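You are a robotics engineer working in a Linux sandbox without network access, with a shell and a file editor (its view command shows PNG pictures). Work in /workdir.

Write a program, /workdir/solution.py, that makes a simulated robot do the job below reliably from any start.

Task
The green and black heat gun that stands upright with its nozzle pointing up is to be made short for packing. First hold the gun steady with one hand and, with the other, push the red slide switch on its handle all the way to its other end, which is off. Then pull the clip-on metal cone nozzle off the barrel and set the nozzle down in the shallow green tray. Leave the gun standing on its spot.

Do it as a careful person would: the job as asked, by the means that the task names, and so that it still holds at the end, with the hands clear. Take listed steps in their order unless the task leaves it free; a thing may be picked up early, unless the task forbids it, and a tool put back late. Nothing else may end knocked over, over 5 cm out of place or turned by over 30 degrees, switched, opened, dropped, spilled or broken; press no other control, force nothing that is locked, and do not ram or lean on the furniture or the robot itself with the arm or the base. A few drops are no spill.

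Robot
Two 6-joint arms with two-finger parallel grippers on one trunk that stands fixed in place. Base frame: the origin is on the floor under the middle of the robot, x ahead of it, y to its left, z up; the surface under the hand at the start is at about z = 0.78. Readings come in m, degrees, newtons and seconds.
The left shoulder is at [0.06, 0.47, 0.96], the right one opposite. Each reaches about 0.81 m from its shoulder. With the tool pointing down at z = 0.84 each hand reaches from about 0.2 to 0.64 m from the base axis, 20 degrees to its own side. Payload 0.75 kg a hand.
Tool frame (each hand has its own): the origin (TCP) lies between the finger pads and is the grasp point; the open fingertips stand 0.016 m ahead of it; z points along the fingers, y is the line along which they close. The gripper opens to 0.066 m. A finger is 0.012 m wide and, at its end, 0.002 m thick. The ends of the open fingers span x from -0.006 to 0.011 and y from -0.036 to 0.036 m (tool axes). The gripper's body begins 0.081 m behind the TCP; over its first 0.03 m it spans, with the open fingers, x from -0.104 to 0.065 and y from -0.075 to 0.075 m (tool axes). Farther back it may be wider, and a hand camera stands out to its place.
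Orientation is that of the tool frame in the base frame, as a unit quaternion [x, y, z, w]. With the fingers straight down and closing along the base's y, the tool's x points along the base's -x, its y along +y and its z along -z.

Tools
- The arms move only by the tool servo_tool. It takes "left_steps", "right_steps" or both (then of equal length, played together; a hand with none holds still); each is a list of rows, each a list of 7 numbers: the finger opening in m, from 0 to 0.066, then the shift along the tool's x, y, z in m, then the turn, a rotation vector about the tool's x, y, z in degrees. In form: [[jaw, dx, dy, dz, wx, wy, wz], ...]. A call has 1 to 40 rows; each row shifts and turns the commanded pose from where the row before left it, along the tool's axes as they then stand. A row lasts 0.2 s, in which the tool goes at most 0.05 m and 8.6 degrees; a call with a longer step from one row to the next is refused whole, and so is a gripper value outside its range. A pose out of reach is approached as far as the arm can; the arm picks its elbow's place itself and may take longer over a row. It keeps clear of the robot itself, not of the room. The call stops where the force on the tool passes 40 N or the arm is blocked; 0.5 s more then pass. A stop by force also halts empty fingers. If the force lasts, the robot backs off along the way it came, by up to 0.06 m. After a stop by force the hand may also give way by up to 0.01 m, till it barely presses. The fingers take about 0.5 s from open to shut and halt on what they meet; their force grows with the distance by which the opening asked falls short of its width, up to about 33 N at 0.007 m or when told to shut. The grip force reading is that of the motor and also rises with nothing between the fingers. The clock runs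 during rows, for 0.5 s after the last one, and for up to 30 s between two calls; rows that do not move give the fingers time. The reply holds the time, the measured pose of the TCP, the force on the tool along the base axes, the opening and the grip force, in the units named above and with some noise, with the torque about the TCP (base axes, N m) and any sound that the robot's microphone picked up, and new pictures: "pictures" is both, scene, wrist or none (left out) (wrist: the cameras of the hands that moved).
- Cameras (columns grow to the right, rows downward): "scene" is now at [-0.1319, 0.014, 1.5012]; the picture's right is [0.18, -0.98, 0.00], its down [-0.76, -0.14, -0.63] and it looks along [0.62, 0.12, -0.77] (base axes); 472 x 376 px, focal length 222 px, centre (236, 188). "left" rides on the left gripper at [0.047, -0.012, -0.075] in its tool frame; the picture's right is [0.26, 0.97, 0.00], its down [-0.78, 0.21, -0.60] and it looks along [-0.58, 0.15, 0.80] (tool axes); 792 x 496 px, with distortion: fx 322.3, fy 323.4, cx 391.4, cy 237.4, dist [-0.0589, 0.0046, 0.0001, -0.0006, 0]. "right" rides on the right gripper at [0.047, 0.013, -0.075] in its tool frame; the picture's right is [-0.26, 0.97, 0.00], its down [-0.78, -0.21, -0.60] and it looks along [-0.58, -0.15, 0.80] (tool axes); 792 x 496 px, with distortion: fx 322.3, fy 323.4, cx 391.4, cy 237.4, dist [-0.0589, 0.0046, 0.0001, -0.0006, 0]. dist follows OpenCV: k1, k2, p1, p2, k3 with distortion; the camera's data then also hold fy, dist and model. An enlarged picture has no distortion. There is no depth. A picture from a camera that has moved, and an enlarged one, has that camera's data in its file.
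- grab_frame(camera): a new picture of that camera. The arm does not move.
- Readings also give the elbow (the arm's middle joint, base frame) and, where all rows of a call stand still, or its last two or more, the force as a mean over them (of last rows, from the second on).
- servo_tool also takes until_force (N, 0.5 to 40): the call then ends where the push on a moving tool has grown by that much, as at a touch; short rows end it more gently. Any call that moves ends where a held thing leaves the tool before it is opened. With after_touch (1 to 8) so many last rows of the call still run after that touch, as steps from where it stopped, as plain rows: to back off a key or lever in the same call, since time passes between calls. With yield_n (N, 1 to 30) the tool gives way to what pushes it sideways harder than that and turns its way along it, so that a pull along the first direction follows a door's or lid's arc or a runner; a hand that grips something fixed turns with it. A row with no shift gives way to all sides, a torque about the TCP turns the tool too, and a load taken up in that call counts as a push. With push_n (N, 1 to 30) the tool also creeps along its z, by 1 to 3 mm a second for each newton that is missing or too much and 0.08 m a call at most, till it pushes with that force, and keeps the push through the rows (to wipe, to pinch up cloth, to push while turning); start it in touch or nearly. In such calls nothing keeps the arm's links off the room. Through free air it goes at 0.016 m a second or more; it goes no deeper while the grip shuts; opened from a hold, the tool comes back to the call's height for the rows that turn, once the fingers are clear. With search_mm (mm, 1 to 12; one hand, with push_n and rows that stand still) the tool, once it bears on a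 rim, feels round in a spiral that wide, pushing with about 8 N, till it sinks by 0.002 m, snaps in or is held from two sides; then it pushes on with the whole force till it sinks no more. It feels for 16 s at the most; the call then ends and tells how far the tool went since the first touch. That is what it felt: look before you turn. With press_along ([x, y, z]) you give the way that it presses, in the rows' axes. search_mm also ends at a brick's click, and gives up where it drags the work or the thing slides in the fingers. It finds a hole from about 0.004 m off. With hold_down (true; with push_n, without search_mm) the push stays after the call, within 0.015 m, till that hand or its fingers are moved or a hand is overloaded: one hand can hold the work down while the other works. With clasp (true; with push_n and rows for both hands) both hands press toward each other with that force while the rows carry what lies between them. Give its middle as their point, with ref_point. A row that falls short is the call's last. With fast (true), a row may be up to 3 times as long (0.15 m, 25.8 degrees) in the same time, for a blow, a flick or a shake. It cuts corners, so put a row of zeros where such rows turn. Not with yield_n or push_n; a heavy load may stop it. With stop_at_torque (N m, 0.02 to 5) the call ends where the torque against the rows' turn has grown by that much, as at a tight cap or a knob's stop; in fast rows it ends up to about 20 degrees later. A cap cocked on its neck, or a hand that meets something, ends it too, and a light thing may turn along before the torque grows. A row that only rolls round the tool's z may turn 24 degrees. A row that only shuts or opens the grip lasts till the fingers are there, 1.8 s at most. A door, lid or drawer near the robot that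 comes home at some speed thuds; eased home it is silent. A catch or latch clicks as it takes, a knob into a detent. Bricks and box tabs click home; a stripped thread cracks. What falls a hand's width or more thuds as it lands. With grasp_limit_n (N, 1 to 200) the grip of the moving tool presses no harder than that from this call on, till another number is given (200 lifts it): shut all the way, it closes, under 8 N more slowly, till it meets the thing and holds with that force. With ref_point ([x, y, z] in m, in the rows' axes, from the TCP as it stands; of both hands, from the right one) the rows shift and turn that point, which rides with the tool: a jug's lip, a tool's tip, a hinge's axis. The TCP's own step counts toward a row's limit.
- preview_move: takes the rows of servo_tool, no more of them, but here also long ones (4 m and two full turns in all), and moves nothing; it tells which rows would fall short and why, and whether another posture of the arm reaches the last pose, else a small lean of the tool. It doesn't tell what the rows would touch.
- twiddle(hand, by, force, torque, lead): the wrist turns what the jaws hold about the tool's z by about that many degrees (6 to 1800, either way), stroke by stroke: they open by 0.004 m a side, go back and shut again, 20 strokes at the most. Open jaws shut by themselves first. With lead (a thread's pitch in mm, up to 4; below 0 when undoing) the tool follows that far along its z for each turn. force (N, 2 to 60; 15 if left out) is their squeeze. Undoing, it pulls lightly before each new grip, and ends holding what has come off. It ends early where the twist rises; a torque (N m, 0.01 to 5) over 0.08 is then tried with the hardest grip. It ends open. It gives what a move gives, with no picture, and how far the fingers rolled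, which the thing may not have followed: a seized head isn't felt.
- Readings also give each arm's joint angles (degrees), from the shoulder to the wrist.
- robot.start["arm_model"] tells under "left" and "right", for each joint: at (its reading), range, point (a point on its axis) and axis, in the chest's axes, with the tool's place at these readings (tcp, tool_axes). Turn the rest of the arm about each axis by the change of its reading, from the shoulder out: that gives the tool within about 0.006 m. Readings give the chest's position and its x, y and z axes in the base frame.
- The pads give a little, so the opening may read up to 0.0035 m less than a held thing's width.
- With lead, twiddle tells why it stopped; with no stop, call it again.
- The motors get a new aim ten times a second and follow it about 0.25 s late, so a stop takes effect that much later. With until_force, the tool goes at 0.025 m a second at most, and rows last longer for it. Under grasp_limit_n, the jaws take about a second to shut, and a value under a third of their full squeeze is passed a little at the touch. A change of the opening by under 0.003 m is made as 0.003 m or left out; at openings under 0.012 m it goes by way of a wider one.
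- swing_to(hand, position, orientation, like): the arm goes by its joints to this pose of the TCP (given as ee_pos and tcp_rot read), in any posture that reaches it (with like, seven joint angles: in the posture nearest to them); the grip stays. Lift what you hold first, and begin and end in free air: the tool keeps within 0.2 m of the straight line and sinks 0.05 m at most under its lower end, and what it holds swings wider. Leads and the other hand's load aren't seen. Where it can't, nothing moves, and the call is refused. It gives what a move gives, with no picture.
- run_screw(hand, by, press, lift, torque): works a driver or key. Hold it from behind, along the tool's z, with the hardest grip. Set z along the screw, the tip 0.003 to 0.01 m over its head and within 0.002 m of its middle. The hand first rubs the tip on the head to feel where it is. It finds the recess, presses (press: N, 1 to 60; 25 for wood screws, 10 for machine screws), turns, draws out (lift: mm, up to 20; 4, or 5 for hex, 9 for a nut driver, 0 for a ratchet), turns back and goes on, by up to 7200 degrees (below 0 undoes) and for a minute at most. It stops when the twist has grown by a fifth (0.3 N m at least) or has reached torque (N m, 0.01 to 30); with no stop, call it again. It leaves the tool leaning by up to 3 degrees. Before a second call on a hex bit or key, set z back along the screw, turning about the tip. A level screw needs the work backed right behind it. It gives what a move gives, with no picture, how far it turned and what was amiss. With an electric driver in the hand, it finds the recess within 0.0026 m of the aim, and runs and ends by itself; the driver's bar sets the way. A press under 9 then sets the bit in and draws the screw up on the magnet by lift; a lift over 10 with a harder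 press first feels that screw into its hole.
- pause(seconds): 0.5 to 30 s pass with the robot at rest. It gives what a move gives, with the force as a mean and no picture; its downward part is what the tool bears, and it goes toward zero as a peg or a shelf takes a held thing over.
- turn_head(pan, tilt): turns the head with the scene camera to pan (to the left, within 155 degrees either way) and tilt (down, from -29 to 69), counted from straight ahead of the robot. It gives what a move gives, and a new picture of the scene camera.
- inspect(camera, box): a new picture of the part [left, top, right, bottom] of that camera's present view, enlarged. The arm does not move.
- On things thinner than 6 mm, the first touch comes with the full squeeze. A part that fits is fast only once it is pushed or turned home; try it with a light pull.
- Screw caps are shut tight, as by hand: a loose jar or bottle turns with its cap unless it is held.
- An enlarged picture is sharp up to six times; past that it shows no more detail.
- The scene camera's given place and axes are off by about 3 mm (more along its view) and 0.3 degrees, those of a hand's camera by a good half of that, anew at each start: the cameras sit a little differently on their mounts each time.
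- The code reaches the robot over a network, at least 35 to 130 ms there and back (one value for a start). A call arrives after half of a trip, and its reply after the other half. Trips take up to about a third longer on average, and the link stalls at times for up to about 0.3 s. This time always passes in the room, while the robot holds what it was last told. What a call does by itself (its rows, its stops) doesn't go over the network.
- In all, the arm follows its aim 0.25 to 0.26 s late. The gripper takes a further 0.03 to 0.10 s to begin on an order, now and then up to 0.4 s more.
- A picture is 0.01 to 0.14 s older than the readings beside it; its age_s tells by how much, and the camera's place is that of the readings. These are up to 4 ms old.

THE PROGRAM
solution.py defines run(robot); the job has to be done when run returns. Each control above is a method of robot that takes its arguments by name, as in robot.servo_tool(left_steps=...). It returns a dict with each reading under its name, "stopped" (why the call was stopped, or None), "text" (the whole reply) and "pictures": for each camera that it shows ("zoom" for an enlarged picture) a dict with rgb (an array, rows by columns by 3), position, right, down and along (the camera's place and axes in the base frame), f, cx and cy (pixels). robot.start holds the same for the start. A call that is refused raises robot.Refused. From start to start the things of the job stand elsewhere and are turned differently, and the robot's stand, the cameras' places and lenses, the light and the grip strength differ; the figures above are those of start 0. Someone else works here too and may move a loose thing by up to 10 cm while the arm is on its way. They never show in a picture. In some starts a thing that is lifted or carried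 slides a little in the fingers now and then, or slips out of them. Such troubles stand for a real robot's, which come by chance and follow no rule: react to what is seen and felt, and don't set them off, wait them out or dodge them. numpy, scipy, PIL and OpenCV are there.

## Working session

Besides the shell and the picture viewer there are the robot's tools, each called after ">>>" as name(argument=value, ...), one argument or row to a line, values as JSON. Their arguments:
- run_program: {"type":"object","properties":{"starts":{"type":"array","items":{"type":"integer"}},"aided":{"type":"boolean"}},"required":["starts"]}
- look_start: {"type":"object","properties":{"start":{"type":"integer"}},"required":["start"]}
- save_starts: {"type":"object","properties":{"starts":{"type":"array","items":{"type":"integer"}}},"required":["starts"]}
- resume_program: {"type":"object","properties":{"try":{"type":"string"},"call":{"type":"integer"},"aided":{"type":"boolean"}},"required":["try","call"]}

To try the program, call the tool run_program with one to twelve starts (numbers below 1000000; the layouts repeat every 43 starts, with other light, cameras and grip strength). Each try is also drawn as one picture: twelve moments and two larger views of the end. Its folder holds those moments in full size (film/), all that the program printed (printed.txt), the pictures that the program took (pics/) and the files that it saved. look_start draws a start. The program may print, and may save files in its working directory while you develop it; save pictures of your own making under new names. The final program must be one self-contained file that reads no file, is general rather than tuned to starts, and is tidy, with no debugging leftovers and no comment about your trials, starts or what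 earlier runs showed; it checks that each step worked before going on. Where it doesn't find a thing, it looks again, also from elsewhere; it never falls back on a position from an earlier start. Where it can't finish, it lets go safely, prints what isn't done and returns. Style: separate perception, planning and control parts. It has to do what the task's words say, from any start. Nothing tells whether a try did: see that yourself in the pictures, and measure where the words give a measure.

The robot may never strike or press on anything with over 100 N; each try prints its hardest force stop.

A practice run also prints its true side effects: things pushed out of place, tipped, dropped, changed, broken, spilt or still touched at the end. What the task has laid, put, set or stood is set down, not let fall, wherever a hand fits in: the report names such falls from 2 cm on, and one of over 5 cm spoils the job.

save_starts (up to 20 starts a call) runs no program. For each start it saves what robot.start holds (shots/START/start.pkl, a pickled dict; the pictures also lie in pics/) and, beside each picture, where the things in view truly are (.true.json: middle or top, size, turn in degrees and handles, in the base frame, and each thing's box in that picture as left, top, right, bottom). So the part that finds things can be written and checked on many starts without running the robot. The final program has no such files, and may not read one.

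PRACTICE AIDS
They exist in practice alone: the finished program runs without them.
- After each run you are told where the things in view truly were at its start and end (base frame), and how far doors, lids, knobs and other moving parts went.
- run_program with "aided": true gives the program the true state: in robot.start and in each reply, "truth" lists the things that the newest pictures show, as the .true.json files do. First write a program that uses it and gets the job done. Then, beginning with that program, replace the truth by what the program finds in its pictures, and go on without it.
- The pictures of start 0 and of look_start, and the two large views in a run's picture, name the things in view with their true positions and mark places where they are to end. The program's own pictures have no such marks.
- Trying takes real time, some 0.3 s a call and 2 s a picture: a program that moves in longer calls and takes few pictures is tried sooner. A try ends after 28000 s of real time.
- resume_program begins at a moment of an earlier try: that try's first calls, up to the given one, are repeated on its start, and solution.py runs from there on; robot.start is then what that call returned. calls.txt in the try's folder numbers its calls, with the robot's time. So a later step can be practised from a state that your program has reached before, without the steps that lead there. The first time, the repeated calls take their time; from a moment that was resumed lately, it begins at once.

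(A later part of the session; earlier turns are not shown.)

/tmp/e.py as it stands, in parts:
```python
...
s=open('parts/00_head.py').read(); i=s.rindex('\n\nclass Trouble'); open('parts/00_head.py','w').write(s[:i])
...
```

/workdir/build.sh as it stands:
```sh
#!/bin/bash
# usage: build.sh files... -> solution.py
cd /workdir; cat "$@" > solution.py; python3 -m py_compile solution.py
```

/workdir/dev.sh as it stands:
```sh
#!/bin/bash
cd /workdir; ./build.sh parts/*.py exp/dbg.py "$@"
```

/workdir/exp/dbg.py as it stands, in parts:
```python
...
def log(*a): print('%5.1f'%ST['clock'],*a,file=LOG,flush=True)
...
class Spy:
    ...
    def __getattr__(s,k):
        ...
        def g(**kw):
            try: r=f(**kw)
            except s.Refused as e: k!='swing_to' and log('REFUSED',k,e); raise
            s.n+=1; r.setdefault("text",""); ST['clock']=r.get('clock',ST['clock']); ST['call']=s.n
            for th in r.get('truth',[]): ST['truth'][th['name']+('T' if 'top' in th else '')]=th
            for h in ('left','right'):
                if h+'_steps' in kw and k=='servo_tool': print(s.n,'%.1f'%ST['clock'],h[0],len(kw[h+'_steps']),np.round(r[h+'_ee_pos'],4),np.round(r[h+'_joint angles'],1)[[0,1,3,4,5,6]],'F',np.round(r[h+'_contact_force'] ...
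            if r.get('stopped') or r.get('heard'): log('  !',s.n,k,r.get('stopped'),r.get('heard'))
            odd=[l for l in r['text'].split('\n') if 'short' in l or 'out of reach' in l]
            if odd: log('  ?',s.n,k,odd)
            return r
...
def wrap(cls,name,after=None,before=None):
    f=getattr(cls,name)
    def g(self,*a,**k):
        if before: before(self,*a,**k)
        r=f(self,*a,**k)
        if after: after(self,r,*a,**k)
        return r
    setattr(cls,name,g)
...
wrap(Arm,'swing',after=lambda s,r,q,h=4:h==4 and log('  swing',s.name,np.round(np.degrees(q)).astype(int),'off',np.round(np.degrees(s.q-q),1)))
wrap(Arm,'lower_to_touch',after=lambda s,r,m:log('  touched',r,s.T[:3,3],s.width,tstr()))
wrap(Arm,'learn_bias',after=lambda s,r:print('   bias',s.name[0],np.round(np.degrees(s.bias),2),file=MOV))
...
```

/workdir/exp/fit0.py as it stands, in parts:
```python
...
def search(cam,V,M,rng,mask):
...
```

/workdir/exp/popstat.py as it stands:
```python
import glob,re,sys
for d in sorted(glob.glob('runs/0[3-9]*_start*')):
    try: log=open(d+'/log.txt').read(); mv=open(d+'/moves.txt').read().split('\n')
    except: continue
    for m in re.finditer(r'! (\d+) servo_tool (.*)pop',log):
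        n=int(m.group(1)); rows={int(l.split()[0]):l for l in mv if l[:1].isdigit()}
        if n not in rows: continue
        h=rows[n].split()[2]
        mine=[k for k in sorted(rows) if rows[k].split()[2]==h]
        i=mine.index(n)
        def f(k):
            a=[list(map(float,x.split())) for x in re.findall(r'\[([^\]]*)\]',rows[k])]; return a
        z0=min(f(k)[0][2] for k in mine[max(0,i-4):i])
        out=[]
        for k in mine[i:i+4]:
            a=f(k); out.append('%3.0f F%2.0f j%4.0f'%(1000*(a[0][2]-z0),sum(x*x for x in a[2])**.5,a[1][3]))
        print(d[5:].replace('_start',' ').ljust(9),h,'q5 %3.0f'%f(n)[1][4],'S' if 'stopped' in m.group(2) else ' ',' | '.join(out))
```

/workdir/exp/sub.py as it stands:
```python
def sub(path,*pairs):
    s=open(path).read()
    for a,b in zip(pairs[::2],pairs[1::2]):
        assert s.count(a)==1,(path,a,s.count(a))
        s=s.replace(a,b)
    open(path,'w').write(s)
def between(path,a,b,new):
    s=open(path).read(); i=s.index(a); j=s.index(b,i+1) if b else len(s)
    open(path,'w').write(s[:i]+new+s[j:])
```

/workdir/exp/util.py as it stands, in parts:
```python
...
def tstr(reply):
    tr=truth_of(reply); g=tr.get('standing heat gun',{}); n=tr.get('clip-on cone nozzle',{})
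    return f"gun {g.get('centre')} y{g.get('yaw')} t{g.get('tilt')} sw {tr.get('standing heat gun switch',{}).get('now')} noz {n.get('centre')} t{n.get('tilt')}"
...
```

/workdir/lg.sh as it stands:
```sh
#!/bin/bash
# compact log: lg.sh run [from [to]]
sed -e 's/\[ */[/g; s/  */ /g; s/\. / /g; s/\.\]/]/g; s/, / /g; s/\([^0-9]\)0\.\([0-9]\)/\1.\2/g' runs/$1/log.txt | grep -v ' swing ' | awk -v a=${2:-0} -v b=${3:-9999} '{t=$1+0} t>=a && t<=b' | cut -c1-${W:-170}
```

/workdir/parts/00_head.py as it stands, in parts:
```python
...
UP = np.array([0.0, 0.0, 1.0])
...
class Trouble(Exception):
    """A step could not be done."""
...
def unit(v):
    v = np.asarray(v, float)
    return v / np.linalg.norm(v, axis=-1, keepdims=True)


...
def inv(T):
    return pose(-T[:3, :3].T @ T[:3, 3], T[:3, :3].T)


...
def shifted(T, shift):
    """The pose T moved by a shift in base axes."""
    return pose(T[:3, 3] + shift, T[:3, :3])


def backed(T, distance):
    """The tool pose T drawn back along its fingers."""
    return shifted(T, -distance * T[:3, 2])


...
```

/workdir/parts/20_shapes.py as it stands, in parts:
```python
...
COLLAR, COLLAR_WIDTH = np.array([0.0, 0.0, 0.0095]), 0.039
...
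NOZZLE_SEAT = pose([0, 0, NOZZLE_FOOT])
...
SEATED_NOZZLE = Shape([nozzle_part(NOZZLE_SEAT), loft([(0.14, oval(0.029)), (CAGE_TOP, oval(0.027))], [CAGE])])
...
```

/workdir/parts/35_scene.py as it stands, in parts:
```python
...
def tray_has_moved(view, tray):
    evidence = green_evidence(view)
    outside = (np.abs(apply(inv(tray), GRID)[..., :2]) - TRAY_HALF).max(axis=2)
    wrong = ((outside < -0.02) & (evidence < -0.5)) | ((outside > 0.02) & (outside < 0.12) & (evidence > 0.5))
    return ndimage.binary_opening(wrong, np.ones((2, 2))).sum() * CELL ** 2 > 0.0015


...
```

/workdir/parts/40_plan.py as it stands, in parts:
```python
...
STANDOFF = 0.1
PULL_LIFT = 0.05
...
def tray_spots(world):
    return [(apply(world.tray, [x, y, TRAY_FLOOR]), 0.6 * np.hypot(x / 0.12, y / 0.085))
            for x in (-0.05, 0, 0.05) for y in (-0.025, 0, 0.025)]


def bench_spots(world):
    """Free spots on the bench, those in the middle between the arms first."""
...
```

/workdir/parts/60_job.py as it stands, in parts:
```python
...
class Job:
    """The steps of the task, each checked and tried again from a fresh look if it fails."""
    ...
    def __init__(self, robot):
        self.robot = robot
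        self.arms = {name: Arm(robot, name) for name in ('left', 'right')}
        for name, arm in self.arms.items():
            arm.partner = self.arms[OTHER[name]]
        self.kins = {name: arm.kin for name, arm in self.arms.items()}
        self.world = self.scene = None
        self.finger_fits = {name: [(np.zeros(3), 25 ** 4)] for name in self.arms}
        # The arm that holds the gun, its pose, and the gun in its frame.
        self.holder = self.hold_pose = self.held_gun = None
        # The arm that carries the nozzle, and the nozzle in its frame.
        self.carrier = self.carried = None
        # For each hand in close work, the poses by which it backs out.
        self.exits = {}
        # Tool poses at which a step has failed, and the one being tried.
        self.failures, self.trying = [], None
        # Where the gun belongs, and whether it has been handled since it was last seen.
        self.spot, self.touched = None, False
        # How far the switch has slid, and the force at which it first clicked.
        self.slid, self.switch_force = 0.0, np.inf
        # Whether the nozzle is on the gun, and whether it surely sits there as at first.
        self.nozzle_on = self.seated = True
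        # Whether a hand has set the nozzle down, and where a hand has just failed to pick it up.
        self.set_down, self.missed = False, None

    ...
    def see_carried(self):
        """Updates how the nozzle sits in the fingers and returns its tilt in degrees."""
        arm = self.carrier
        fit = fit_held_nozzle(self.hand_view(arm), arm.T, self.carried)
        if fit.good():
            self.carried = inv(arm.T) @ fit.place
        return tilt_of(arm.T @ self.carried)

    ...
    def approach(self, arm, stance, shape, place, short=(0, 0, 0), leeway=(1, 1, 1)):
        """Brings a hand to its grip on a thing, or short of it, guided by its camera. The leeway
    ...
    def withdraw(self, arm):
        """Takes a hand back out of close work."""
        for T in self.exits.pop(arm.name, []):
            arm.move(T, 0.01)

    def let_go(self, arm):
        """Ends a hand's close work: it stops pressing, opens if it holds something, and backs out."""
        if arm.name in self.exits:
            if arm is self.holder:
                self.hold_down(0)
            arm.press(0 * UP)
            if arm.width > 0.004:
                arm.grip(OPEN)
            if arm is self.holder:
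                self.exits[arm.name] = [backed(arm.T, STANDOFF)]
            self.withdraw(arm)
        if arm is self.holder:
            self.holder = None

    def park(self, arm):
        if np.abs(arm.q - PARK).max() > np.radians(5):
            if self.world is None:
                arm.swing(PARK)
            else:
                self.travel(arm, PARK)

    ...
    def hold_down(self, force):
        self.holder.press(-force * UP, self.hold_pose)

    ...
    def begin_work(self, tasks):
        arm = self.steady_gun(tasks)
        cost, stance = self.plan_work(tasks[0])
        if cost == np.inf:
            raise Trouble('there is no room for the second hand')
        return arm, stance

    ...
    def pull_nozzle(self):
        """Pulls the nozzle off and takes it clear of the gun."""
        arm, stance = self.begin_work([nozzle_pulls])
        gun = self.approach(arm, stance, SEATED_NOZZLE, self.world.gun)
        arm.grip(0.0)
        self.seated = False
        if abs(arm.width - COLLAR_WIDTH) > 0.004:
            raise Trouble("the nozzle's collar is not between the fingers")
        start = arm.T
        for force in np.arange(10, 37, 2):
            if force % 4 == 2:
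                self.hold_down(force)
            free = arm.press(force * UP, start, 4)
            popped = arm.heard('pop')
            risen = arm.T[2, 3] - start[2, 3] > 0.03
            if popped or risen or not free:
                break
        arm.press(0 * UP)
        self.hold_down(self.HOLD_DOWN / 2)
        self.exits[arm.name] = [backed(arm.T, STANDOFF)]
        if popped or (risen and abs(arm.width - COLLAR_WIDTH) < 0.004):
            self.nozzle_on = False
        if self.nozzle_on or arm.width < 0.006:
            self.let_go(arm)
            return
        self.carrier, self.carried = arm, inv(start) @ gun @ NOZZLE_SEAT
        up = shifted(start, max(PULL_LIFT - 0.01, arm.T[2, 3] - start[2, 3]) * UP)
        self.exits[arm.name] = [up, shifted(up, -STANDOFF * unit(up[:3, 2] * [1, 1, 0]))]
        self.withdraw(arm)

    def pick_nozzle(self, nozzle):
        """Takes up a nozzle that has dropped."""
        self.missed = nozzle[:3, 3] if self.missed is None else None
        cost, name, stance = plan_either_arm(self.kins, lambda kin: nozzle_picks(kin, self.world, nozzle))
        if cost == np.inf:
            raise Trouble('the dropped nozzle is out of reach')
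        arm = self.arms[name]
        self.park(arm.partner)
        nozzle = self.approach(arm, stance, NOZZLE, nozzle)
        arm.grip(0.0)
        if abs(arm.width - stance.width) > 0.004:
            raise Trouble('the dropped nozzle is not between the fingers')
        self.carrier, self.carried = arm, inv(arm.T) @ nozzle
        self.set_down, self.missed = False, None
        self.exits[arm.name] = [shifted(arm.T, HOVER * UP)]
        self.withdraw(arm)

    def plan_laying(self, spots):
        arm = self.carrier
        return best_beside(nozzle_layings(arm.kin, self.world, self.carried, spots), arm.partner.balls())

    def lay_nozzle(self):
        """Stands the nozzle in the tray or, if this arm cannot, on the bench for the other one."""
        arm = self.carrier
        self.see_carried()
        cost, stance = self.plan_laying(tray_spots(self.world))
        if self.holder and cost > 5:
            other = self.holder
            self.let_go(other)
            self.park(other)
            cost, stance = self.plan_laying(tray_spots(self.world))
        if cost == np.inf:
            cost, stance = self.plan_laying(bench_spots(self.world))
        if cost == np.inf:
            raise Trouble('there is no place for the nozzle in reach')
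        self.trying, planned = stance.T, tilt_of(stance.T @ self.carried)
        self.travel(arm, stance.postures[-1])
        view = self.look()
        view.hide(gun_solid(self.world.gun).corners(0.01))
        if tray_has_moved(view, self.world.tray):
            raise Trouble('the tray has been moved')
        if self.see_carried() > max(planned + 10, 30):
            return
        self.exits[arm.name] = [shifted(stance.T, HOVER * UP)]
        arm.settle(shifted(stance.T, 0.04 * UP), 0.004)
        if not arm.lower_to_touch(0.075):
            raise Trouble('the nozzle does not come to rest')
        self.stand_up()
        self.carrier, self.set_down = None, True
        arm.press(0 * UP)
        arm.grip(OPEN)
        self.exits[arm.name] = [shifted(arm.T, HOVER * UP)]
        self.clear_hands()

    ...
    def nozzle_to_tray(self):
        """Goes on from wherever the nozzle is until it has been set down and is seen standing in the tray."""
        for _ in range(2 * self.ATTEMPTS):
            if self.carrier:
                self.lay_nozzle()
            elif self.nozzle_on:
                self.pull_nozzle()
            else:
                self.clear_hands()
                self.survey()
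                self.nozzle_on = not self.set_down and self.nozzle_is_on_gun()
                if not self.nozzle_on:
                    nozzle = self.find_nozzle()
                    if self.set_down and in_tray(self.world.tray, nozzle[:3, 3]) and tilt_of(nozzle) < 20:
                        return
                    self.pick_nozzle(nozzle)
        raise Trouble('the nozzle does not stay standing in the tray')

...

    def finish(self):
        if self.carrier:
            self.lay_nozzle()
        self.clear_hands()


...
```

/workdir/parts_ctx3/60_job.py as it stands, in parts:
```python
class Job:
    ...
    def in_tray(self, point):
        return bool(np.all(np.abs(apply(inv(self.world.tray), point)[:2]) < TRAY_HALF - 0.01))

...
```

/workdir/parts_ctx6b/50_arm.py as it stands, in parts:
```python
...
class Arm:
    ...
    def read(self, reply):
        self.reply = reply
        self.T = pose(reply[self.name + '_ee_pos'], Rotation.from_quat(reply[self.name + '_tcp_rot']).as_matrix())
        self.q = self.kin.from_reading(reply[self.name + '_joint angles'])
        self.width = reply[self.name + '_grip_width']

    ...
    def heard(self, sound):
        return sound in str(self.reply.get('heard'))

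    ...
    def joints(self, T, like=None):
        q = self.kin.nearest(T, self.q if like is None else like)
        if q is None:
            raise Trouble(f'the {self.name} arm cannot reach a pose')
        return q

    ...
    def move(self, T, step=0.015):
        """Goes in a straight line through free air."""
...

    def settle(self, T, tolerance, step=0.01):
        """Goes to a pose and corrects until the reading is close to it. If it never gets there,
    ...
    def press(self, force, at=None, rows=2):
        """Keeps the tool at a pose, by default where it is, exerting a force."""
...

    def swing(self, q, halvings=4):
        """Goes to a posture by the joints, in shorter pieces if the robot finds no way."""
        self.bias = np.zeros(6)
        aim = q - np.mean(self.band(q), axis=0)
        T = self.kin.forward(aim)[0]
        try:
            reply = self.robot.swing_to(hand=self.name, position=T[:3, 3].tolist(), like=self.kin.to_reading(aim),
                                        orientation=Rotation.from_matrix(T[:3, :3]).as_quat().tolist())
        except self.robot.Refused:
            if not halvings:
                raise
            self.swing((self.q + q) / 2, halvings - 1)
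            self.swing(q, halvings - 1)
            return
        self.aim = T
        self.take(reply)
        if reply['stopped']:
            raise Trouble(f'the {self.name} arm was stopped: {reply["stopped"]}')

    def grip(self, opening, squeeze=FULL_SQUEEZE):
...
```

>>> resume_program(
  try="047_start1085",
  call=106,
  aided=true,
)

```text
start 1085: the program ran to its end; ended at 109 s after 8 calls; force stops 0; side effects: gun stand is still touched; gun stand/cap is still touched; picture: runs/051_start1085/film.png
truly, at the start (base frame, m): standing heat gun middle [0.389, -0.134, 0.906], turned -112.0 degrees; standing heat gun switch middle [0.379, -0.13, 0.868], slid to 0.016 (shut 0.0, open 0.016); clip-on cone nozzle middle [0.449, -0.159, 1.046], turned -112.0 degrees; passed tray top [0.524, 0.144, 0.784], turned -100.0 degrees
truly, at the end (base frame, m): standing heat gun middle [0.399, -0.136, 0.917], turned -113.0 degrees; clip-on cone nozzle middle [0.456, -0.173, 1.064], turned -108.0 degrees; passed tray top [0.524, 0.144, 0.784], turned -100.0 degrees; passed tray middle [0.524, 0.144, 0.795], turned -100.0 degrees
truly, parts that move: standing heat gun switch slides from 0 (shut) to 16 (open) mm: 16 at the start, 16 to 16 on the way, 16 at the end
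99.4 [0.4299, -0.1736, 1.03] [54.6, 47.7, 0.0, 56.4, -66.4, -23.1, 63.7] [1.7, -1.3, 2.1] None
100.9 [0.4298, -0.1736, 1.0304] [54.6, 47.7, 0.0, 56.4, -66.8, -23.0, 63.7] [1.9, -2.0, 2.6] None
102.5 [0.4297, -0.1737, 1.0308] [54.6, 47.7, 0.0, 56.3, -66.8, -23.0, 63.6] [2.4, -1.9, 3.1] None
104.0 [0.4297, -0.1737, 1.0311] [54.6, 47.6, 0.0, 56.3, -66.9, -23.0, 63.5] [2.1, -2.8, 2.8] None
every row is in reach
105.2 [0.4297, -0.1741, 1.0312] [54.6, 47.6, 0.0, 55.8, -70.1, -22.4, 66.6] [-0.7, 1.7, 0.0] None
106.5 [0.4301, -0.1744, 1.0323] [54.7, 47.6, 0.0, 55.0, -74.1, -21.8, 70.5] [-3.0, 5.4, -2.9] None
107.6 [0.4305, -0.1756, 1.0353] [54.7, 47.6, 0.0, 53.9, -78.6, -21.2, 74.9] [-6.6, 10.3, -4.1] None
108.8 [0.4306, -0.1763, 1.039] [54.7, 47.6, 0.0, 52.8, -83.0, -20.9, 79.4] [-5.9, 11.1, -4.8] None
```

```bash
cd /workdir; cat > exp/t_pop.py <<'E'
def experiment(robot):
    def show(t,r): print(t,r['clock'],r['left_ee_pos'],r['left_joint angles'],np.round(r['left_contact_force']),r['stopped'])
    show('start',robot.start)
    show('open',robot.servo_tool(left_steps=[[0.066,0,0,0,0,0,0]]*4))
    for i in range(2): show('back',robot.servo_tool(left_steps=[[0.066,0,0,-0.005,0,0,0]]+[[0.066]+[0]*6]*2))
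    for i in range(5): show('up',robot.servo_tool(left_steps=[[0.066,-0.01,0,0,0,0,0]]+[[0.066]+[0]*6]*2))
    r=robot.pause(seconds=10); show('wait',r)
    r=robot.swing_to(hand='left',position=r['left_ee_pos'],orientation=r['left_tcp_rot'],like=r['left_joint angles']); show('swing',r)
    for i in range(4): show('up',robot.servo_tool(left_steps=[[0.066,-0.01,0,0,0,0,0]]+[[0.066]+[0]*6]*2))
E
./dev.sh exp/t_pop.py
```

```text
(no output)
```

>>> resume_program(
  try="047_start1085",
  call=106,
  aided=true,
)

```text
start 1085: the program ran to its end; ended at 125 s after 14 calls; force stops 0; side effects: gun stand is still touched; picture: runs/052_start1085/film.png
truly, at the start (base frame, m): standing heat gun middle [0.389, -0.134, 0.906], turned -112.0 degrees; standing heat gun switch middle [0.379, -0.13, 0.868], slid to 0.016 (shut 0.0, open 0.016); clip-on cone nozzle middle [0.449, -0.159, 1.046], turned -112.0 degrees; passed tray top [0.524, 0.144, 0.784], turned -100.0 degrees
truly, at the end (base frame, m): standing heat gun middle [0.402, -0.137, 0.918], turned -114.0 degrees; clip-on cone nozzle middle [0.457, -0.174, 1.065], turned -108.0 degrees; passed tray top [0.524, 0.144, 0.784], turned -100.0 degrees; passed tray middle [0.524, 0.144, 0.795], turned -100.0 degrees
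truly, parts that move: standing heat gun switch slides from 0 (shut) to 16 (open) mm: 16 at the start, 16 to 16 on the way, 16 at the end
start 99.4 [0.4299, -0.1736, 1.03] [54.6, 47.7, 0.0, 56.4, -66.4, -23.1, 63.7] [ 2. -1.  2.] None
open 100.9 [0.4298, -0.1733, 1.0283] [54.6, 47.7, 0.0, 56.4, -67.4, -22.9, 63.4] [0. 0. 3.] None
back 102.1 [0.429, -0.1699, 1.0129] [54.5, 47.7, 0.0, 58.7, -65.3, -23.2, 61.0] [  7. -13.  -1.] None
back 103.2 [0.4279, -0.1665, 0.9997] [54.3, 47.7, 0.0, 60.7, -63.8, -23.8, 59.3] [ 12. -21.  -6.] None
up 104.4 [0.4279, -0.1654, 1.0076] [54.3, 46.8, 0.0, 60.6, -65.9, -23.2, 61.6] [  8. -10.  -6.] None
up 105.5 [0.428, -0.1656, 1.0142] [54.3, 46.4, 0.0, 59.9, -68.7, -22.6, 64.6] [ 1. -0. -8.] None
up 106.7 [0.4287, -0.1666, 1.0248] [54.3, 46.0, 0.0, 58.6, -72.7, -22.0, 69.0] [ 1. -0. -8.] None
up 107.8 [0.4296, -0.1674, 1.0342] [54.4, 45.7, 0.0, 57.3, -76.7, -21.5, 73.2] [ 5. -6. -7.] None
up 109.0 [0.4305, -0.1692, 1.0435] [54.4, 45.6, 0.0, 55.6, -81.1, -21.2, 77.9] [ 1. -0. -8.] None
wait 119.5 [0.4303, -0.169, 1.0507] [54.4, 45.3, 0.0, 55.3, -81.1, -21.1, 78.0] [ 5. -5. -6.] None
swing 120.3 [0.4306, -0.1692, 1.0448] [54.4, 45.6, 0.0, 55.4, -81.6, -21.1, 78.2] [ 2. -1.  4.] None
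up 121.5 [0.4308, -0.1698, 1.0456] [54.4, 45.7, 0.0, 54.5, -85.9, -21.0, 82.8] [-8. 14.  2.] None
up 122.6 [0.4313, -0.1711, 1.0549] [54.4, 45.7, 0.0, 52.6, -91.0, -21.0, 88.2] [-10.  14.   1.] None
up 123.8 [0.4325, -0.1725, 1.0655] [54.4, 45.8, 0.0, 50.5, -96.3, -21.1, 93.9] [-10.  15.   1.] None
up 125.0 [0.4338, -0.1731, 1.0771] [54.4, 45.8, 0.0, 48.4, -101.3, -21.1, 99.4] [-12.  16.   2.] None
```

```bash
cd /workdir; cat > exp/t_pop.py <<'E'
def experiment(robot):
    job=Job(robot); L,R=job.arms['left'],job.arms['right']; L.jaw=R.jaw=0.0
    def show(t):
        r=L.reply; print(t,r['clock'],r['left_ee_pos'],np.round(r['left_contact_force']),r['right_ee_pos'],np.round(r['right_contact_force']),r['stopped'],tstr())
    show('start')
    up=shifted(L.T,0.027*UP)
    t=_time.process_time()
    while _time.process_time()-t<0.15: pass
    L.swing(L.joints(up),0); show('swing L')
    L.settle(up,0.008); show('settle L')
    R.swing(R.joints(R.T),0); show('swing R')
    R.press(-5*UP); show('press R')
    R.swing(R.joints(R.T),0); show('swing R')
E
./dev.sh exp/t_pop.py
```

```text
(no output)
```

>>> resume_program(
  try="047_start1085",
  call=103,
  aided=true,
)

```text
start 1085: the program ran to its end; ended at 101 s after 5 calls; force stops 0; side effects: gun stand is still touched; gun stand/cap is still touched; picture: runs/053_start1085/film.png
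truly, at the start (base frame, m): standing heat gun middle [0.389, -0.134, 0.906], turned -112.0 degrees; standing heat gun switch middle [0.379, -0.13, 0.868], slid to 0.016 (shut 0.0, open 0.016); clip-on cone nozzle middle [0.449, -0.159, 1.046], turned -112.0 degrees; passed tray top [0.524, 0.144, 0.784], turned -100.0 degrees
truly, at the end (base frame, m): standing heat gun middle [0.392, -0.138, 0.906], turned -112.0 degrees; clip-on cone nozzle middle [0.456, -0.163, 1.092], turned -110.0 degrees; passed tray top [0.524, 0.144, 0.784], turned -100.0 degrees; passed tray middle [0.524, 0.144, 0.795], turned -100.0 degrees
truly, parts that move: standing heat gun switch slides from 0 (shut) to 16 (open) mm: 16 at the start, 16 to 16 on the way, 16 at the end
start 95.2 [0.4305, -0.1703, 1.0446] [ 19. -28. -21.] [0.4584, -0.1654, 0.9583] [ 2. -6. 20.] None 
swing L 96.7 [0.4318, -0.1713, 1.0478] [ 2. -0. -9.] [0.4583, -0.1653, 0.9584] [-0.  1.  1.] None g[0.392, -0.138, 0.906] y-112.0 t0 swNone n[0.458, -0.164, 1.07] t6
settle L 98.1 [0.4301, -0.1711, 1.0676] [ 2. -0. -7.] [0.4583, -0.1653, 0.9584] [0. 2. 2.] None g[0.392, -0.138, 0.906] y-112.0 t0 swNone n[0.456, -0.163, 1.09] t5
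swing R 98.8 [0.4299, -0.1708, 1.0684] [ 4. -7. -6.] [0.4583, -0.1653, 0.9584] [-2. -1. -2.] None g[0.392, -0.138, 0.906] y-112.0 t0 swNone n[0.456, -0.163, 1.091] t5
press R 99.8 [0.4301, -0.171, 1.069] [ 5. -7. -6.] [0.4582, -0.1653, 0.9584] [-1.  1.  6.] None g[0.392, -0.138, 0.906] y-112.0 t0 swNone n[0.456, -0.163, 1.092] t5
swing R 100.6 [0.43, -0.171, 1.0698] [ 4. -7. -6.] [0.4582, -0.1653, 0.9584] [-2. -2. -1.] None g[0.392, -0.138, 0.906] y-112.0 t0 swNone n[0.456, -0.163, 1.092] t5
```

```bash
cd /workdir; cat exp/sub.py; python3 - <<'E'
import glob,re,collections
d=collections.defaultdict(list)
for r in sorted(glob.glob('runs/0[2-9]*_start*')):
    try: log=open(r+'/log.txt').read()
    except: continue
    m=re.search(r'pop\n.*press \w+ \[ *0\. +0\. +(\d+)',log)
    if m: s=int(r.split('start')[1]); d[s%43].append((s,int(m.group(1))))
print('; '.join('%d: %s'%(k,' '.join('%d=%d'%x for x in v)) for k,v in sorted(d.items())))
E
cat parts/35_scene.py | sed -n 1,400p | grep -n 'def \|^class '
```

```text
def sub(path,*pairs):
    s=open(path).read()
    for a,b in zip(pairs[::2],pairs[1::2]):
        assert s.count(a)==1,(path,a,s.count(a))
        s=s.replace(a,b)
    open(path,'w').write(s)
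def between(path,a,b,new):
    s=open(path).read(); i=s.index(a); j=s.index(b,i+1) if b else len(s)
    open(path,'w').write(s[:i]+new+s[j:])
0: 0=10 0=12 1075=16; 1: 1=24; 2: 2=18 1077=12; 3: 3=14; 4: 4=12; 5: 5=20 5=18 5=18 1080=16; 6: 6=12; 7: 7=16; 8: 8=16 1083=12; 9: 9=14; 10: 10=28 10=28 10=24 1085=24; 11: 11=14; 12: 12=22 1087=20; 13: 13=14; 14: 14=20 14=16 57=14 1089=12; 15: 15=14; 16: 16=14 1091=10; 17: 17=12; 18: 18=14; 19: 19=20; 20: 20=18 1095=14; 21: 21=14 21=20; 22: 22=22 1097=22; 23: 23=12; 24: 24=14; 25: 25=16 1100=18; 26: 26=16; 28: 28=22; 31: 31=16 1106=16
7:def from_above(view, image, shift=(0, 0, 0)):
15:class Bench:
19:    def __init__(self, view):
33:    def dark(self, view):
38:def gun_candidates(view, bench):
45:    def mean(image, heights, offsets, depth):
58:def fit_standing(view, shape, places, reach, shifts=1):
73:def fit_gun(view, shape, place, widest):
81:def green_evidence(view):
87:def tray_has_moved(view, tray):
94:def find_tray(view):
109:def find_clutter(view, bench):
118:def nozzle_candidates(view, bench, middle):
130:def fit_loose_nozzle(view, point, floor):
144:def fit_held_nozzle(view, tool, held):
154:def fit_fingers(picture, tool, opening):
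164:def switch_position(view, gun):
```

```bash
cd /workdir; python3 - <<'E'
import sys; sys.path.insert(0,'exp')
from sub import *
sub('parts/50_arm.py',
'''    def swing(self, q, halvings=4):''',
'''    def relax(self, at=None):
        """Stops pressing and rests at a pose, by default where the tool is. The aim is given as a whole,
        since an overload between two calls moves the aims of both arms without notice."""
        try:
            self.swing(self.joints(self.T if at is None else at), 0)
        except self.robot.Refused:
            self.press(0 * UP, at)

    def swing(self, q, halvings=4):''')
sub('parts/60_job.py',
'''        for T in self.exits.pop(arm.name, []):
            arm.move(T, 0.01)
''','''        poses = self.exits.get(arm.name, [])
        while poses:
            arm.move(poses[0], 0.01)
            del poses[0]
        self.exits.pop(arm.name, None)
''',
'''            if arm is self.holder:
                self.hold_down(0)
            arm.press(0 * UP)
''','''            arm.relax()
''',
'''        self.carrier, self.set_down = None, True
        arm.press(0 * UP)
''','''        self.carrier, self.set_down = None, True
        arm.press(0 * UP)
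''',
'''    def lay_nozzle(self):
        """Stands the nozzle in the tray or, if this arm cannot, on the bench for the other one."""
        arm = self.carrier
        self.see_carried()
        cost, stance = self.plan_laying(tray_spots(self.world))
        if self.holder and cost > 5:
            other = self.holder
            self.let_go(other)
            self.park(other)
            cost, stance = self.plan_laying(tray_spots(self.world))
''','''    def lay_nozzle(self, spots):
        """Stands the nozzle at one of the spots or, if this arm cannot, on the bench for the other one."""
        arm = self.carrier
        self.see_carried()
        cost, stance = self.plan_laying(spots)
        if self.holder and cost > 5:
            other = self.holder
            self.let_go(other)
            self.park(other)
            cost, stance = self.plan_laying(spots)
''',
'''        if tray_has_moved(view, self.world.tray):
''','''        if in_tray(self.world.tray, stance.T[:3, 3]) and tray_has_moved(view, self.world.tray):
''',
'''            if self.carrier:
                self.lay_nozzle()
            elif''','''            if self.carrier:
                self.lay_nozzle(tray_spots(self.world))
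            elif''',
'''    def finish(self):
        if self.carrier:
            self.lay_nozzle()
''','''    def finish(self):
        """Parks both arms. A nozzle that is still in hand is first stood on the bench."""
        if self.carrier:
            self.lay_nozzle(bench_spots(self.world))
''')
between('parts/60_job.py','''        start = arm.T
        for force in np.arange(10, 37, 2):''','''    def pick_nozzle(''','''        start = arm.T
        self.nozzle_on = not self.pull(arm)
        up = shifted(start, max(PULL_LIFT - 0.005, arm.T[2, 3] - start[2, 3]) * UP)
        arm.relax(None if self.nozzle_on else up)
        self.holder.relax()
        self.exits[arm.name] = [backed(arm.T, STANDOFF)]
        if self.nozzle_on:
            raise Trouble('the nozzle does not come off')
        self.hold_down(self.HOLD_DOWN / 2)
        arm.settle(up, 0.012)
        self.exits[arm.name] = [shifted(arm.T, -STANDOFF * unit(up[:3, 2] * [1, 1, 0]))]
        if arm.T[2, 3] - start[2, 3] < PULL_LIFT / 2 or arm.width < 0.006:
            raise Trouble('the nozzle does not come clear of the barrel with the hand')
        self.carrier, self.carried = arm, inv(start) @ gun @ NOZZLE_SEAT
        self.withdraw(arm)

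    def pull(self, arm):
        """Pulls upward, ever harder, while the other hand pushes down as hard. Tells whether the nozzle gave."""
        start = arm.T
        for force in np.arange(10, 37, 2):
            if force % 4 == 2:
                self.hold_down(force)
            popped = arm.heard('pop')
            free = popped or arm.press(force * UP, start, 4)
            if popped or arm.heard('pop'):
                return True
            if arm.T[2, 3] - start[2, 3] > 0.03:
                return abs(arm.width - COLLAR_WIDTH) < 0.004
            if not free:
                break
        return False

''')
E
grep -n "def pull_nozzle" -A48 parts/60_job.py
```

```text
357:    def pull_nozzle(self):
358-        """Pulls the nozzle off and takes it clear of the gun."""
359-        arm, stance = self.begin_work([nozzle_pulls])
360-        gun = self.approach(arm, stance, SEATED_NOZZLE, self.world.gun)
361-        arm.grip(0.0)
362-        self.seated = False
363-        if abs(arm.width - COLLAR_WIDTH) > 0.004:
364-            raise Trouble("the nozzle's collar is not between the fingers")
365-        start = arm.T
366-        self.nozzle_on = not self.pull(arm)
367-        up = shifted(start, max(PULL_LIFT - 0.005, arm.T[2, 3] - start[2, 3]) * UP)
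368-        arm.relax(None if self.nozzle_on else up)
369-        self.holder.relax()
370-        self.exits[arm.name] = [backed(arm.T, STANDOFF)]
371-        if self.nozzle_on:
372-            raise Trouble('the nozzle does not come off')
373-        self.hold_down(self.HOLD_DOWN / 2)
374-        arm.settle(up, 0.012)
375-        self.exits[arm.name] = [shifted(arm.T, -STANDOFF * unit(up[:3, 2] * [1, 1, 0]))]
376-        if arm.T[2, 3] - start[2, 3] < PULL_LIFT / 2 or arm.width < 0.006:
377-            raise Trouble('the nozzle does not come clear of the barrel with the hand')
378-        self.carrier, self.carried = arm, inv(start) @ gun @ NOZZLE_SEAT
379-        self.withdraw(arm)
380-
381-    def pull(self, arm):
382-        """Pulls upward, ever harder, while the other hand pushes down as hard. Tells whether the nozzle gave."""
383-        start = arm.T
384-        for force in np.arange(10, 37, 2):
385-            if force % 4 == 2:
386-                self.hold_down(force)
387-            popped = arm.heard('pop')
388-            free = popped or arm.press(force * UP, start, 4)
389-            if popped or arm.heard('pop'):
390-                return True
391-            if arm.T[2, 3] - start[2, 3] > 0.03:
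392-                return abs(arm.width - COLLAR_WIDTH) < 0.004
393-            if not free:
394-                break
395-        return False
396-
397-    def pick_nozzle(self, nozzle):
398-        """Takes up a nozzle that has dropped."""
399-        self.missed = nozzle[:3, 3] if self.missed is None else None
400-        cost, name, stance = plan_either_arm(self.kins, lambda kin: nozzle_picks(kin, self.world, nozzle))
401-        if cost == np.inf:
402-            raise Trouble('the dropped nozzle is out of reach')
403-        arm = self.arms[name]
404-        self.park(arm.partner)
405-        nozzle = self.approach(arm, stance, NOZZLE, nozzle)
```

```bash
cd /workdir; python3 - <<'E'
import sys; sys.path.insert(0,'exp')
from sub import *
between('parts/60_job.py','''    def pull_nozzle(self):''','''    def pick_nozzle(''','''    def pull_nozzle(self):
        """Pulls the nozzle off and takes it clear of the gun."""
        self.nozzle_on = self.seated
        arm, stance = self.begin_work([nozzle_pulls])
        gun = self.approach(arm, stance, SEATED_NOZZLE, self.world.gun)
        arm.grip(0.0)
        self.seated = False
        if abs(arm.width - COLLAR_WIDTH) > 0.004:
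            raise Trouble("the nozzle's collar is not between the fingers")
        start = arm.T
        self.nozzle_on = not self.pull(arm)
        if self.nozzle_on:
            raise Trouble('the nozzle does not come off')
        up = shifted(start, max(PULL_LIFT - 0.005, arm.T[2, 3] - start[2, 3]) * UP)
        self.carrier, self.carried = arm, inv(start) @ gun @ NOZZLE_SEAT
        self.exits[arm.name] = [up, shifted(up, -STANDOFF * unit(up[:3, 2] * [1, 1, 0]))]
        arm.relax(up)
        self.holder.relax()
        self.hold_down(self.HOLD_DOWN / 2)
        arm.settle(up, 0.015)
        if arm.T[2, 3] - start[2, 3] < PULL_LIFT / 2 or arm.width < 0.006:
            self.carrier, self.exits[arm.name] = None, [backed(arm.T, STANDOFF)]
            raise Trouble('the nozzle does not come clear of the barrel with the hand')
        del self.exits[arm.name][0]
        self.withdraw(arm)

    def pull(self, arm):
        """Pulls upward, ever harder, while the other hand pushes down as hard. Tells whether the nozzle gave."""
        start = arm.T
        for force in np.arange(10, 37, 2):
            if force % 4 == 2:
                self.hold_down(force)
            free = arm.heard('pop') or arm.press(force * UP, start, 4)
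            if arm.heard('pop'):
                return True
            if arm.T[2, 3] - start[2, 3] > 0.03 or not free:
                break
        return arm.T[2, 3] - start[2, 3] > 0.03 and abs(arm.width - COLLAR_WIDTH) < 0.004

''')
sub('parts/60_job.py','# Whether the nozzle is on the gun, and whether it surely sits there as at first.','# Whether the nozzle is known to be on the gun, and whether no hand has gripped it yet.')
sub('exp/dbg.py',"wrap(Arm,'lower_to_touch'","wrap(Arm,'relax',after=lambda s,r,*a:log('  relax',s.name,'z %.4f'%s.T[2,3],np.round(s.reply[s.name+'_contact_force']),s.width,tstr()))\nwrap(Arm,'lower_to_touch'",
"k!='swing_to' and log('REFUSED',k,e); raise","(k!='swing_to' or 'relax' in [f.name for f in traceback.extract_stack()]) and log('REFUSED',k,e); raise")
E
cat rep.py; ./dev.sh; python3 exp/lint.py | tail -5
```

```text
import sys,re,glob,numpy as np
for pat in sys.argv[1:]:
  for d in sorted(glob.glob(f'runs/{pat}*')):
    L=open(d+'/log.txt').read().split('\n'); out=[]; f=0; lastpress=''
    for l in L:
        t=l.split()[0] if l.strip() else ''
        if ' force ' in l and '!' not in l and 'TROUBLE' not in l: f=l.split()[-1]
        if 'shift_gun call' in l: out.append('SHIFT')
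        if 'pick_nozzle call' in l: out.append('PICK')
        if 'TROUBLE' in l: out.append(f'[{t} '+l.split('TROUBLE ')[1].split(' g[')[0][:50]+']')
        m=re.search(r'! \d+ \w+ (.*)',l)
        if m:
            if not m[1].startswith('None'): out.append(f'<{t} STOP {m[1][:90]}>')
            elif 'click' in l: out.append(f'c{f}')
            elif 'pop' in l: out.append('pop')
            else: out.append(f'<{t} {m[1][5:]}>')
        if 'pushed' in l: out.append('p%.0f/F%s'%(1000*float(l.split()[-1]),f)); f=0
        m=re.search(r'press \w+ \[ *0\. +0\. +(\d+)\.\]',l)
        if m and out and out[-1]=='pop': out[-1]='pop'+m[1]
        m=re.search(r'approach (\w)\w+ ([\d.]+)',l)
        if m: out.append(m[1].upper()+m[2])
        m=re.search(r'held ov \d+ (\S+) \d+ tilt (\d+)',l)
        if m: out.append('t'+m[2]+('/'+l.split(' t')[-1] if ' n[' in l else '')+('' if float(m[1])>.4 else '?'))
        if 'touched' in l: out.append('T' if 'True' in l else 'NOTOUCH')
        if 'DROP' in l or 'RESULT' in l: out.append(('\n   DROP ' if 'DROP' in l else '=> '+l.split('RESULT')[1].split(' g[')[0]+' ')+'n['+l.split(' n[')[-1])
        if 'on gun' in l: out.append('ongun:'+max(re.findall(r"'(.*?)'",l),default=''))
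        if 'end cpu' in l: out.append('end'+t)
    print(d[5:],' '.join(out))
1979 124 for nm in ('switch_off','pull_nozzle','pick_nozzle','lay_nozzle','find_nozzle','return_gun'): wrap(Job,nm,before=checkpoint)
1981 183 wrap(Arm,'press',after=lambda s,r,f,*a:log('  press',s.name,np.round(f),'z %.4f'%s.T[2,3],np.round(s.reply.get(s.name+'_mean force',s.reply[s.name+'_c
1982 143 wrap(Arm,'swing',after=lambda s,r,q,h=4:h==4 and log('  swing',s.name,np.round(np.degrees(q)).astype(int),'off',np.round(np.degrees(s.q-q),1)))
1983 135 wrap(Arm,'relax',after=lambda s,r,*a:log('  relax',s.name,'z %.4f'%s.T[2,3],np.round(s.reply[s.name+'_contact_force']),s.width,tstr()))
1999 lines; functions without docstring: ['run', '__init__', '__init__', 'views_from_hands', '__getattr__', 'g']
```

>>> run_program(
  starts=[1085,10,53,1076,1078,1093,1094,1096],
  aided=true,
)

```text
start 1085: the program ran to its end; ended at 153 s after 155 calls; force stops 0; side effects: none; picture: runs/054_start1085/film.png
truly, at the start (base frame, m): standing heat gun middle [0.389, -0.134, 0.906], turned -112.0 degrees; standing heat gun switch middle [0.379, -0.13, 0.868], slid to 0.016 (shut 0.0, open 0.016); clip-on cone nozzle middle [0.449, -0.159, 1.046], turned -112.0 degrees; passed tray top [0.524, 0.144, 0.784], turned -100.0 degrees
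truly, at the end (base frame, m): standing heat gun middle [0.391, -0.137, 0.906], turned -112.0 degrees; standing heat gun switch middle [0.394, -0.138, 0.874], slid to 0.0 (shut 0.0, open 0.016); clip-on cone nozzle middle [0.55, 0.098, 0.814], turned -112.0 degrees; passed tray top [0.524, 0.147, 0.784], turned -99.0 degrees
truly, parts that move: standing heat gun switch slides from 0 (shut) to 16 (open) mm: 16 at the start, -0 to 16 on the way, 0 at the end

start 10: the program ran to its end; ended at 148 s after 150 calls; force stops 0; side effects: none; picture: runs/054_start10/film.png
truly, at the start (base frame, m): standing heat gun middle [0.389, -0.134, 0.906], turned -112.0 degrees; standing heat gun switch middle [0.379, -0.13, 0.868], slid to 0.016 (shut 0.0, open 0.016); clip-on cone nozzle middle [0.449, -0.159, 1.046], turned -112.0 degrees; passed tray top [0.524, 0.144, 0.784], turned -100.0 degrees
truly, at the end (base frame, m): standing heat gun middle [0.389, -0.136, 0.906], turned -112.0 degrees; standing heat gun switch middle [0.393, -0.138, 0.874], slid to 0.0 (shut 0.0, open 0.016); clip-on cone nozzle middle [0.548, 0.1, 0.814], turned -113.0 degrees; passed tray top [0.523, 0.147, 0.784], turned -100.0 degrees
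truly, parts that move: standing heat gun switch slides from 0 (shut) to 16 (open) mm: 16 at the start, -0 to 16 on the way, 0 at the end

start 53: the program ran to its end; ended at 167 s after 156 calls; force stops 0; side effects: none; picture: runs/054_start53/film.png
truly, at the start (base frame, m): standing heat gun middle [0.389, -0.134, 0.906], turned -112.0 degrees; standing heat gun switch middle [0.379, -0.13, 0.868], slid to 0.016 (shut 0.0, open 0.016); clip-on cone nozzle middle [0.449, -0.159, 1.046], turned -112.0 degrees; passed tray top [0.524, 0.144, 0.784], turned -100.0 degrees
truly, at the end (base frame, m): standing heat gun middle [0.39, -0.138, 0.906], turned -112.0 degrees; standing heat gun switch middle [0.394, -0.139, 0.874], slid to 0.0 (shut 0.0, open 0.016); clip-on cone nozzle middle [0.556, 0.1, 0.814], turned -96.0 degrees; passed tray top [0.524, 0.144, 0.784], turned -100.0 degrees
truly, parts that move: standing heat gun switch slides from 0 (shut) to 16 (open) mm: 16 at the start, -0 to 16 on the way, 0 at the end

start 1076: the program ran to its end; ended at 208 s after 187 calls; force stops 0; side effects: none; picture: runs/054_start1076/film.png
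truly, at the start (base frame, m): standing heat gun middle [0.406, -0.252, 0.906], turned -3.0 degrees; standing heat gun switch middle [0.406, -0.263, 0.868], slid to 0.016 (shut 0.0, open 0.016); clip-on cone nozzle middle [0.41, -0.187, 1.046], turned -3.0 degrees; passed tray top [0.384, 0.221, 0.784], turned 40.0 degrees; parts tray middle [0.44, -0.569, 0.84], turned 89.0 degrees
truly, at the end (base frame, m): standing heat gun middle [0.412, -0.254, 0.906], turned -4.0 degrees; standing heat gun switch middle [0.412, -0.25, 0.874], slid to 0.0 (shut 0.0, open 0.016); clip-on cone nozzle middle [0.36, 0.179, 0.814], turned -57.0 degrees; passed tray top [0.386, 0.223, 0.784], turned 40.0 degrees; parts tray middle [0.44, -0.569, 0.84], turned 89.0 degrees
truly, parts that move: standing heat gun switch slides from 0 (shut) to 16 (open) mm: 16 at the start, -0 to 16 on the way, 0 at the end

start 1078: the program ran to its end; ended at 173 s after 163 calls; force stops 0; side effects: none; picture: runs/054_start1078/film.png
truly, at the start (base frame, m): standing heat gun middle [0.389, -0.08, 0.906], turned 105.0 degrees; standing heat gun switch middle [0.399, -0.077, 0.868], slid to 0.016 (shut 0.0, open 0.016); clip-on cone nozzle middle [0.326, -0.096, 1.046], turned 105.0 degrees; passed tray top [0.366, 0.271, 0.784], turned -8.0 degrees; passed tray middle [0.366, 0.271, 0.795], turned -8.0 degrees
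truly, at the end (base frame, m): standing heat gun middle [0.387, -0.079, 0.906], turned 105.0 degrees; standing heat gun switch middle [0.384, -0.08, 0.874], slid to 0.0 (shut 0.0, open 0.016); clip-on cone nozzle middle [0.42, 0.278, 0.814], turned -151.0 degrees; passed tray top [0.371, 0.276, 0.784], turned -7.0 degrees; parts tray middle [0.44, -0.434, 0.84], turned 89.0 degrees
truly, parts that move: standing heat gun switch slides from 0 (shut) to 16 (open) mm: 16 at the start, -0 to 16 on the way, 0 at the end

start 1093: the program ran to its end; ended at 199 s after 187 calls; force stops 0; side effects: none; picture: runs/054_start1093/film.png
truly, at the start (base frame, m): standing heat gun middle [0.481, -0.096, 0.906], turned -46.0 degrees; standing heat gun switch middle [0.473, -0.104, 0.868], slid to 0.016 (shut 0.0, open 0.016); clip-on cone nozzle middle [0.527, -0.051, 1.046], turned -46.0 degrees; passed tray top [0.438, 0.298, 0.784], turned 97.0 degrees; parts tray middle [0.49, -0.391, 0.84], turned 89.0 degrees
truly, at the end (base frame, m): standing heat gun middle [0.475, -0.1, 0.906], turned -46.0 degrees; standing heat gun switch middle [0.478, -0.097, 0.874], slid to 0.0 (shut 0.0, open 0.016); clip-on cone nozzle middle [0.443, 0.244, 0.814], turned -69.0 degrees; passed tray top [0.439, 0.295, 0.784], turned 97.0 degrees; parts tray middle [0.49, -0.391, 0.84], turned 89.0 degrees
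truly, parts that move: standing heat gun switch slides from 0 (shut) to 16 (open) mm: 16 at the start, -0 to 16 on the way, 0 at the end
trouble: there is no room for the second hand

start 1094: the program ran to its end; ended at 149 s after 136 calls; force stops 0; side effects: none; picture: runs/054_start1094/film.png
truly, at the start (base frame, m): standing heat gun middle [0.475, -0.026, 0.906], turned -81.0 degrees; standing heat gun switch middle [0.464, -0.028, 0.868], slid to 0.016 (shut 0.0, open 0.016); clip-on cone nozzle middle [0.539, -0.016, 1.046], turned -81.0 degrees; passed tray top [0.376, 0.227, 0.784], turned 73.0 degrees; passed tray middle [0.376, 0.227, 0.795], turned 73.0 degrees
truly, at the end (base frame, m): standing heat gun middle [0.475, -0.029, 0.906], turned -81.0 degrees; standing heat gun switch middle [0.479, -0.028, 0.874], slid to 0.0 (shut 0.0, open 0.016); clip-on cone nozzle middle [0.372, 0.167, 0.814], turned -92.0 degrees; passed tray top [0.376, 0.228, 0.784], turned 72.0 degrees; parts tray middle [0.44, -0.505, 0.84], turned 89.0 degrees
truly, parts that move: standing heat gun switch slides from 0 (shut) to 16 (open) mm: 16 at the start, -0 to 16 on the way, 0 at the end

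start 1096: the program ran to its end; ended at 139 s after 141 calls; force stops 0; side effects: none; picture: runs/054_start1096/film.png
truly, at the start (base frame, m): standing heat gun middle [0.402, -0.23, 0.906], turned 57.0 degrees; standing heat gun switch middle [0.411, -0.236, 0.868], slid to 0.016 (shut 0.0, open 0.016); clip-on cone nozzle middle [0.347, -0.195, 1.046], turned 57.0 degrees; passed tray top [0.395, 0.121, 0.784], turned 164.0 degrees
truly, at the end (base frame, m): standing heat gun middle [0.4, -0.232, 0.906], turned 57.0 degrees; standing heat gun switch middle [0.397, -0.229, 0.874], slid to 0.0 (shut 0.0, open 0.016); clip-on cone nozzle middle [0.336, 0.107, 0.814], turned 46.0 degrees; passed tray top [0.395, 0.12, 0.784], turned 164.0 degrees; parts tray middle [0.429, -0.55, 0.84], turned 89.0 degrees
truly, parts that move: standing heat gun switch slides from 0 (shut) to 16 (open) mm: 16 at the start, 0 to 16 on the way, 0 at the end
```

```bash
cd /workdir; python3 rep.py 054; grep -l REFUSED runs/054*/log.txt; for s in 1085 1094; do W=130 ./lg.sh 054_start$s | grep -A6 ' pop' | cut -c1-130; done; python3 exp/popstat.py | grep '^054'
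```

```text
054_start10 ongun:0.68 R0.4 L0.1 c3 c3 p14/F14 L3.3 pop24 t3/1 t40/36 T t37/32 t6/0 end147.8
054_start1076 ongun:0.62 L1.5 R0.0 c3 c6 p15/F10 R0.5 L3.5 pop t1/1 t40/40 T t35/34 t3/1 end207.5
054_start1078 ongun:0.63 R0.2 L0.1 c21 c21 p15/F24 L0.3 pop14 t4/1 t24/21 T t6/4 end172.3
054_start1085 ongun:0.64 R0.4 L0.1 c8 c8 p14/F11 L3.1 pop24 t3/1 t40/36 T t36/32 t6/0 end152.6
054_start1093 ongun:0.60 R2.7 L0.4 c8 c8 p16/F12 R0.6 [92.1 there is no room for the second hand] R2.0 L2.9 pop12 t8/1 t25/19 T t7/0 end198.2
054_start1094 ongun:0.54 R0.8 L0.3 c8 c12 p16/F16 L1.3 pop12 t2/0 t31/32 T t31/32 t7/6 end148.5
054_start1096 ongun:0.66 L0.8 R0.1 c0 c2 p17/F5 R0.1 pop14 t4/1 t15/12 T t13/9 end138.4
054_start53 ongun:0.68 R0.4 L0.1 c3 c3 p14/F14 L3.5 pop18 t3/1 t41/38 T t40/38 t21/16 end166.6
 97.4 ! 108 servo_tool None pop
 97.4 press left [0 0 24] z 1.0446 [16 -25 -21] .0392 g[.391 -.139 .906] y-112.0 t0 sw.0 n[.458 -.161 1.067] t6
 98.5 relax left z 1.0561 [-3 4 -5] .0392 g[.391 -.139 .906] y-112.0 t0 sw.0 n[.452 -.163 1.08] t2
 99.3 relax right z .9593 [-1 -1 0] .0573 g[.391 -.139 .906] y-112.0 t0 sw.0 n[.453 -.163 1.08] t2
100.3 press right [-0 -0 -5] z .9591 [1 -1 3] .0573 g[.391 -.137 .906] y-112.0 t0 sw.0 n[.452 -.163 1.081] t2
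104.6 lay_nozzle call 113
104.6 held ov 33 .67 128 tilt 3 [7.6 -1.3 3.3] z 1.0701 g[.391 -.137 .906] y-112.0 t0 sw.0 n[.428 -.066 1.091] t1
 91.1 ! 91 servo_tool None pop
 91.1 press left [0 0 12] z 1.0636 [0 -1 -7] .0386 g[.476 -.03 .906] y-80.0 t0 sw.0 n[.542 -.016 1.074] t5
 92.2 relax left z 1.0633 [-1 0 -8] .0386 g[.476 -.03 .906] y-80.0 t0 sw.0 n[.54 -.019 1.073] t2
 93.0 relax right z .9462 [-1 -2 2] .0582 g[.476 -.03 .906] y-80.0 t0 sw.0 n[.54 -.019 1.073] t2
 94.1 press right [-0 -0 -5] z .9462 [7 0 5] .0582 g[.475 -.029 .906] y-80.0 t0 sw.0 n[.54 -.019 1.074] t2
 98.3 lay_nozzle call 96
 98.3 held ov 29 .75 132 tilt 2 [2.3 -.3 6.7] z 1.0837 g[.475 -.029 .906] y-81.0 t0 sw.0 n[.515 .079 1.093] t0
054 10    l q5 -28    19 F38 j -51 |  38 F 8 j -69 |  44 F19 j -52 | -186 F16 j  62
054 1076  r q5 -67     0 F27 j  -1 |   0 F 7 j  -1 |   0 F 4 j  -1 |  -2 F17 j  -2
054 1078  l q5  37    27 F 5 j  75 |  43 F 8 j  62 |  46 F16 j  70 | -184 F 5 j  85
054 1085  l q5 -28    19 F40 j -51 |  39 F 7 j -69 |  45 F20 j -52 | -185 F19 j  62
054 1093  l q5  38    25 F10 j  75 |  43 F 8 j  61 |  45 F21 j  75 | -177 F 6 j  56
054 1094  l q5 -44    26 F 6 j -76 |  42 F 9 j -89 |  47 F21 j -83 | -196 F 5 j  81
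054 1096  r q5  61    12 F15 j  56 |  44 F 9 j  48 |  46 F14 j  48 | -191 F19 j  19
054 53    l q5 -26    44 F 7 j -53 |  39 F 9 j -70 |  46 F20 j -51 | -186 F16 j  67
```

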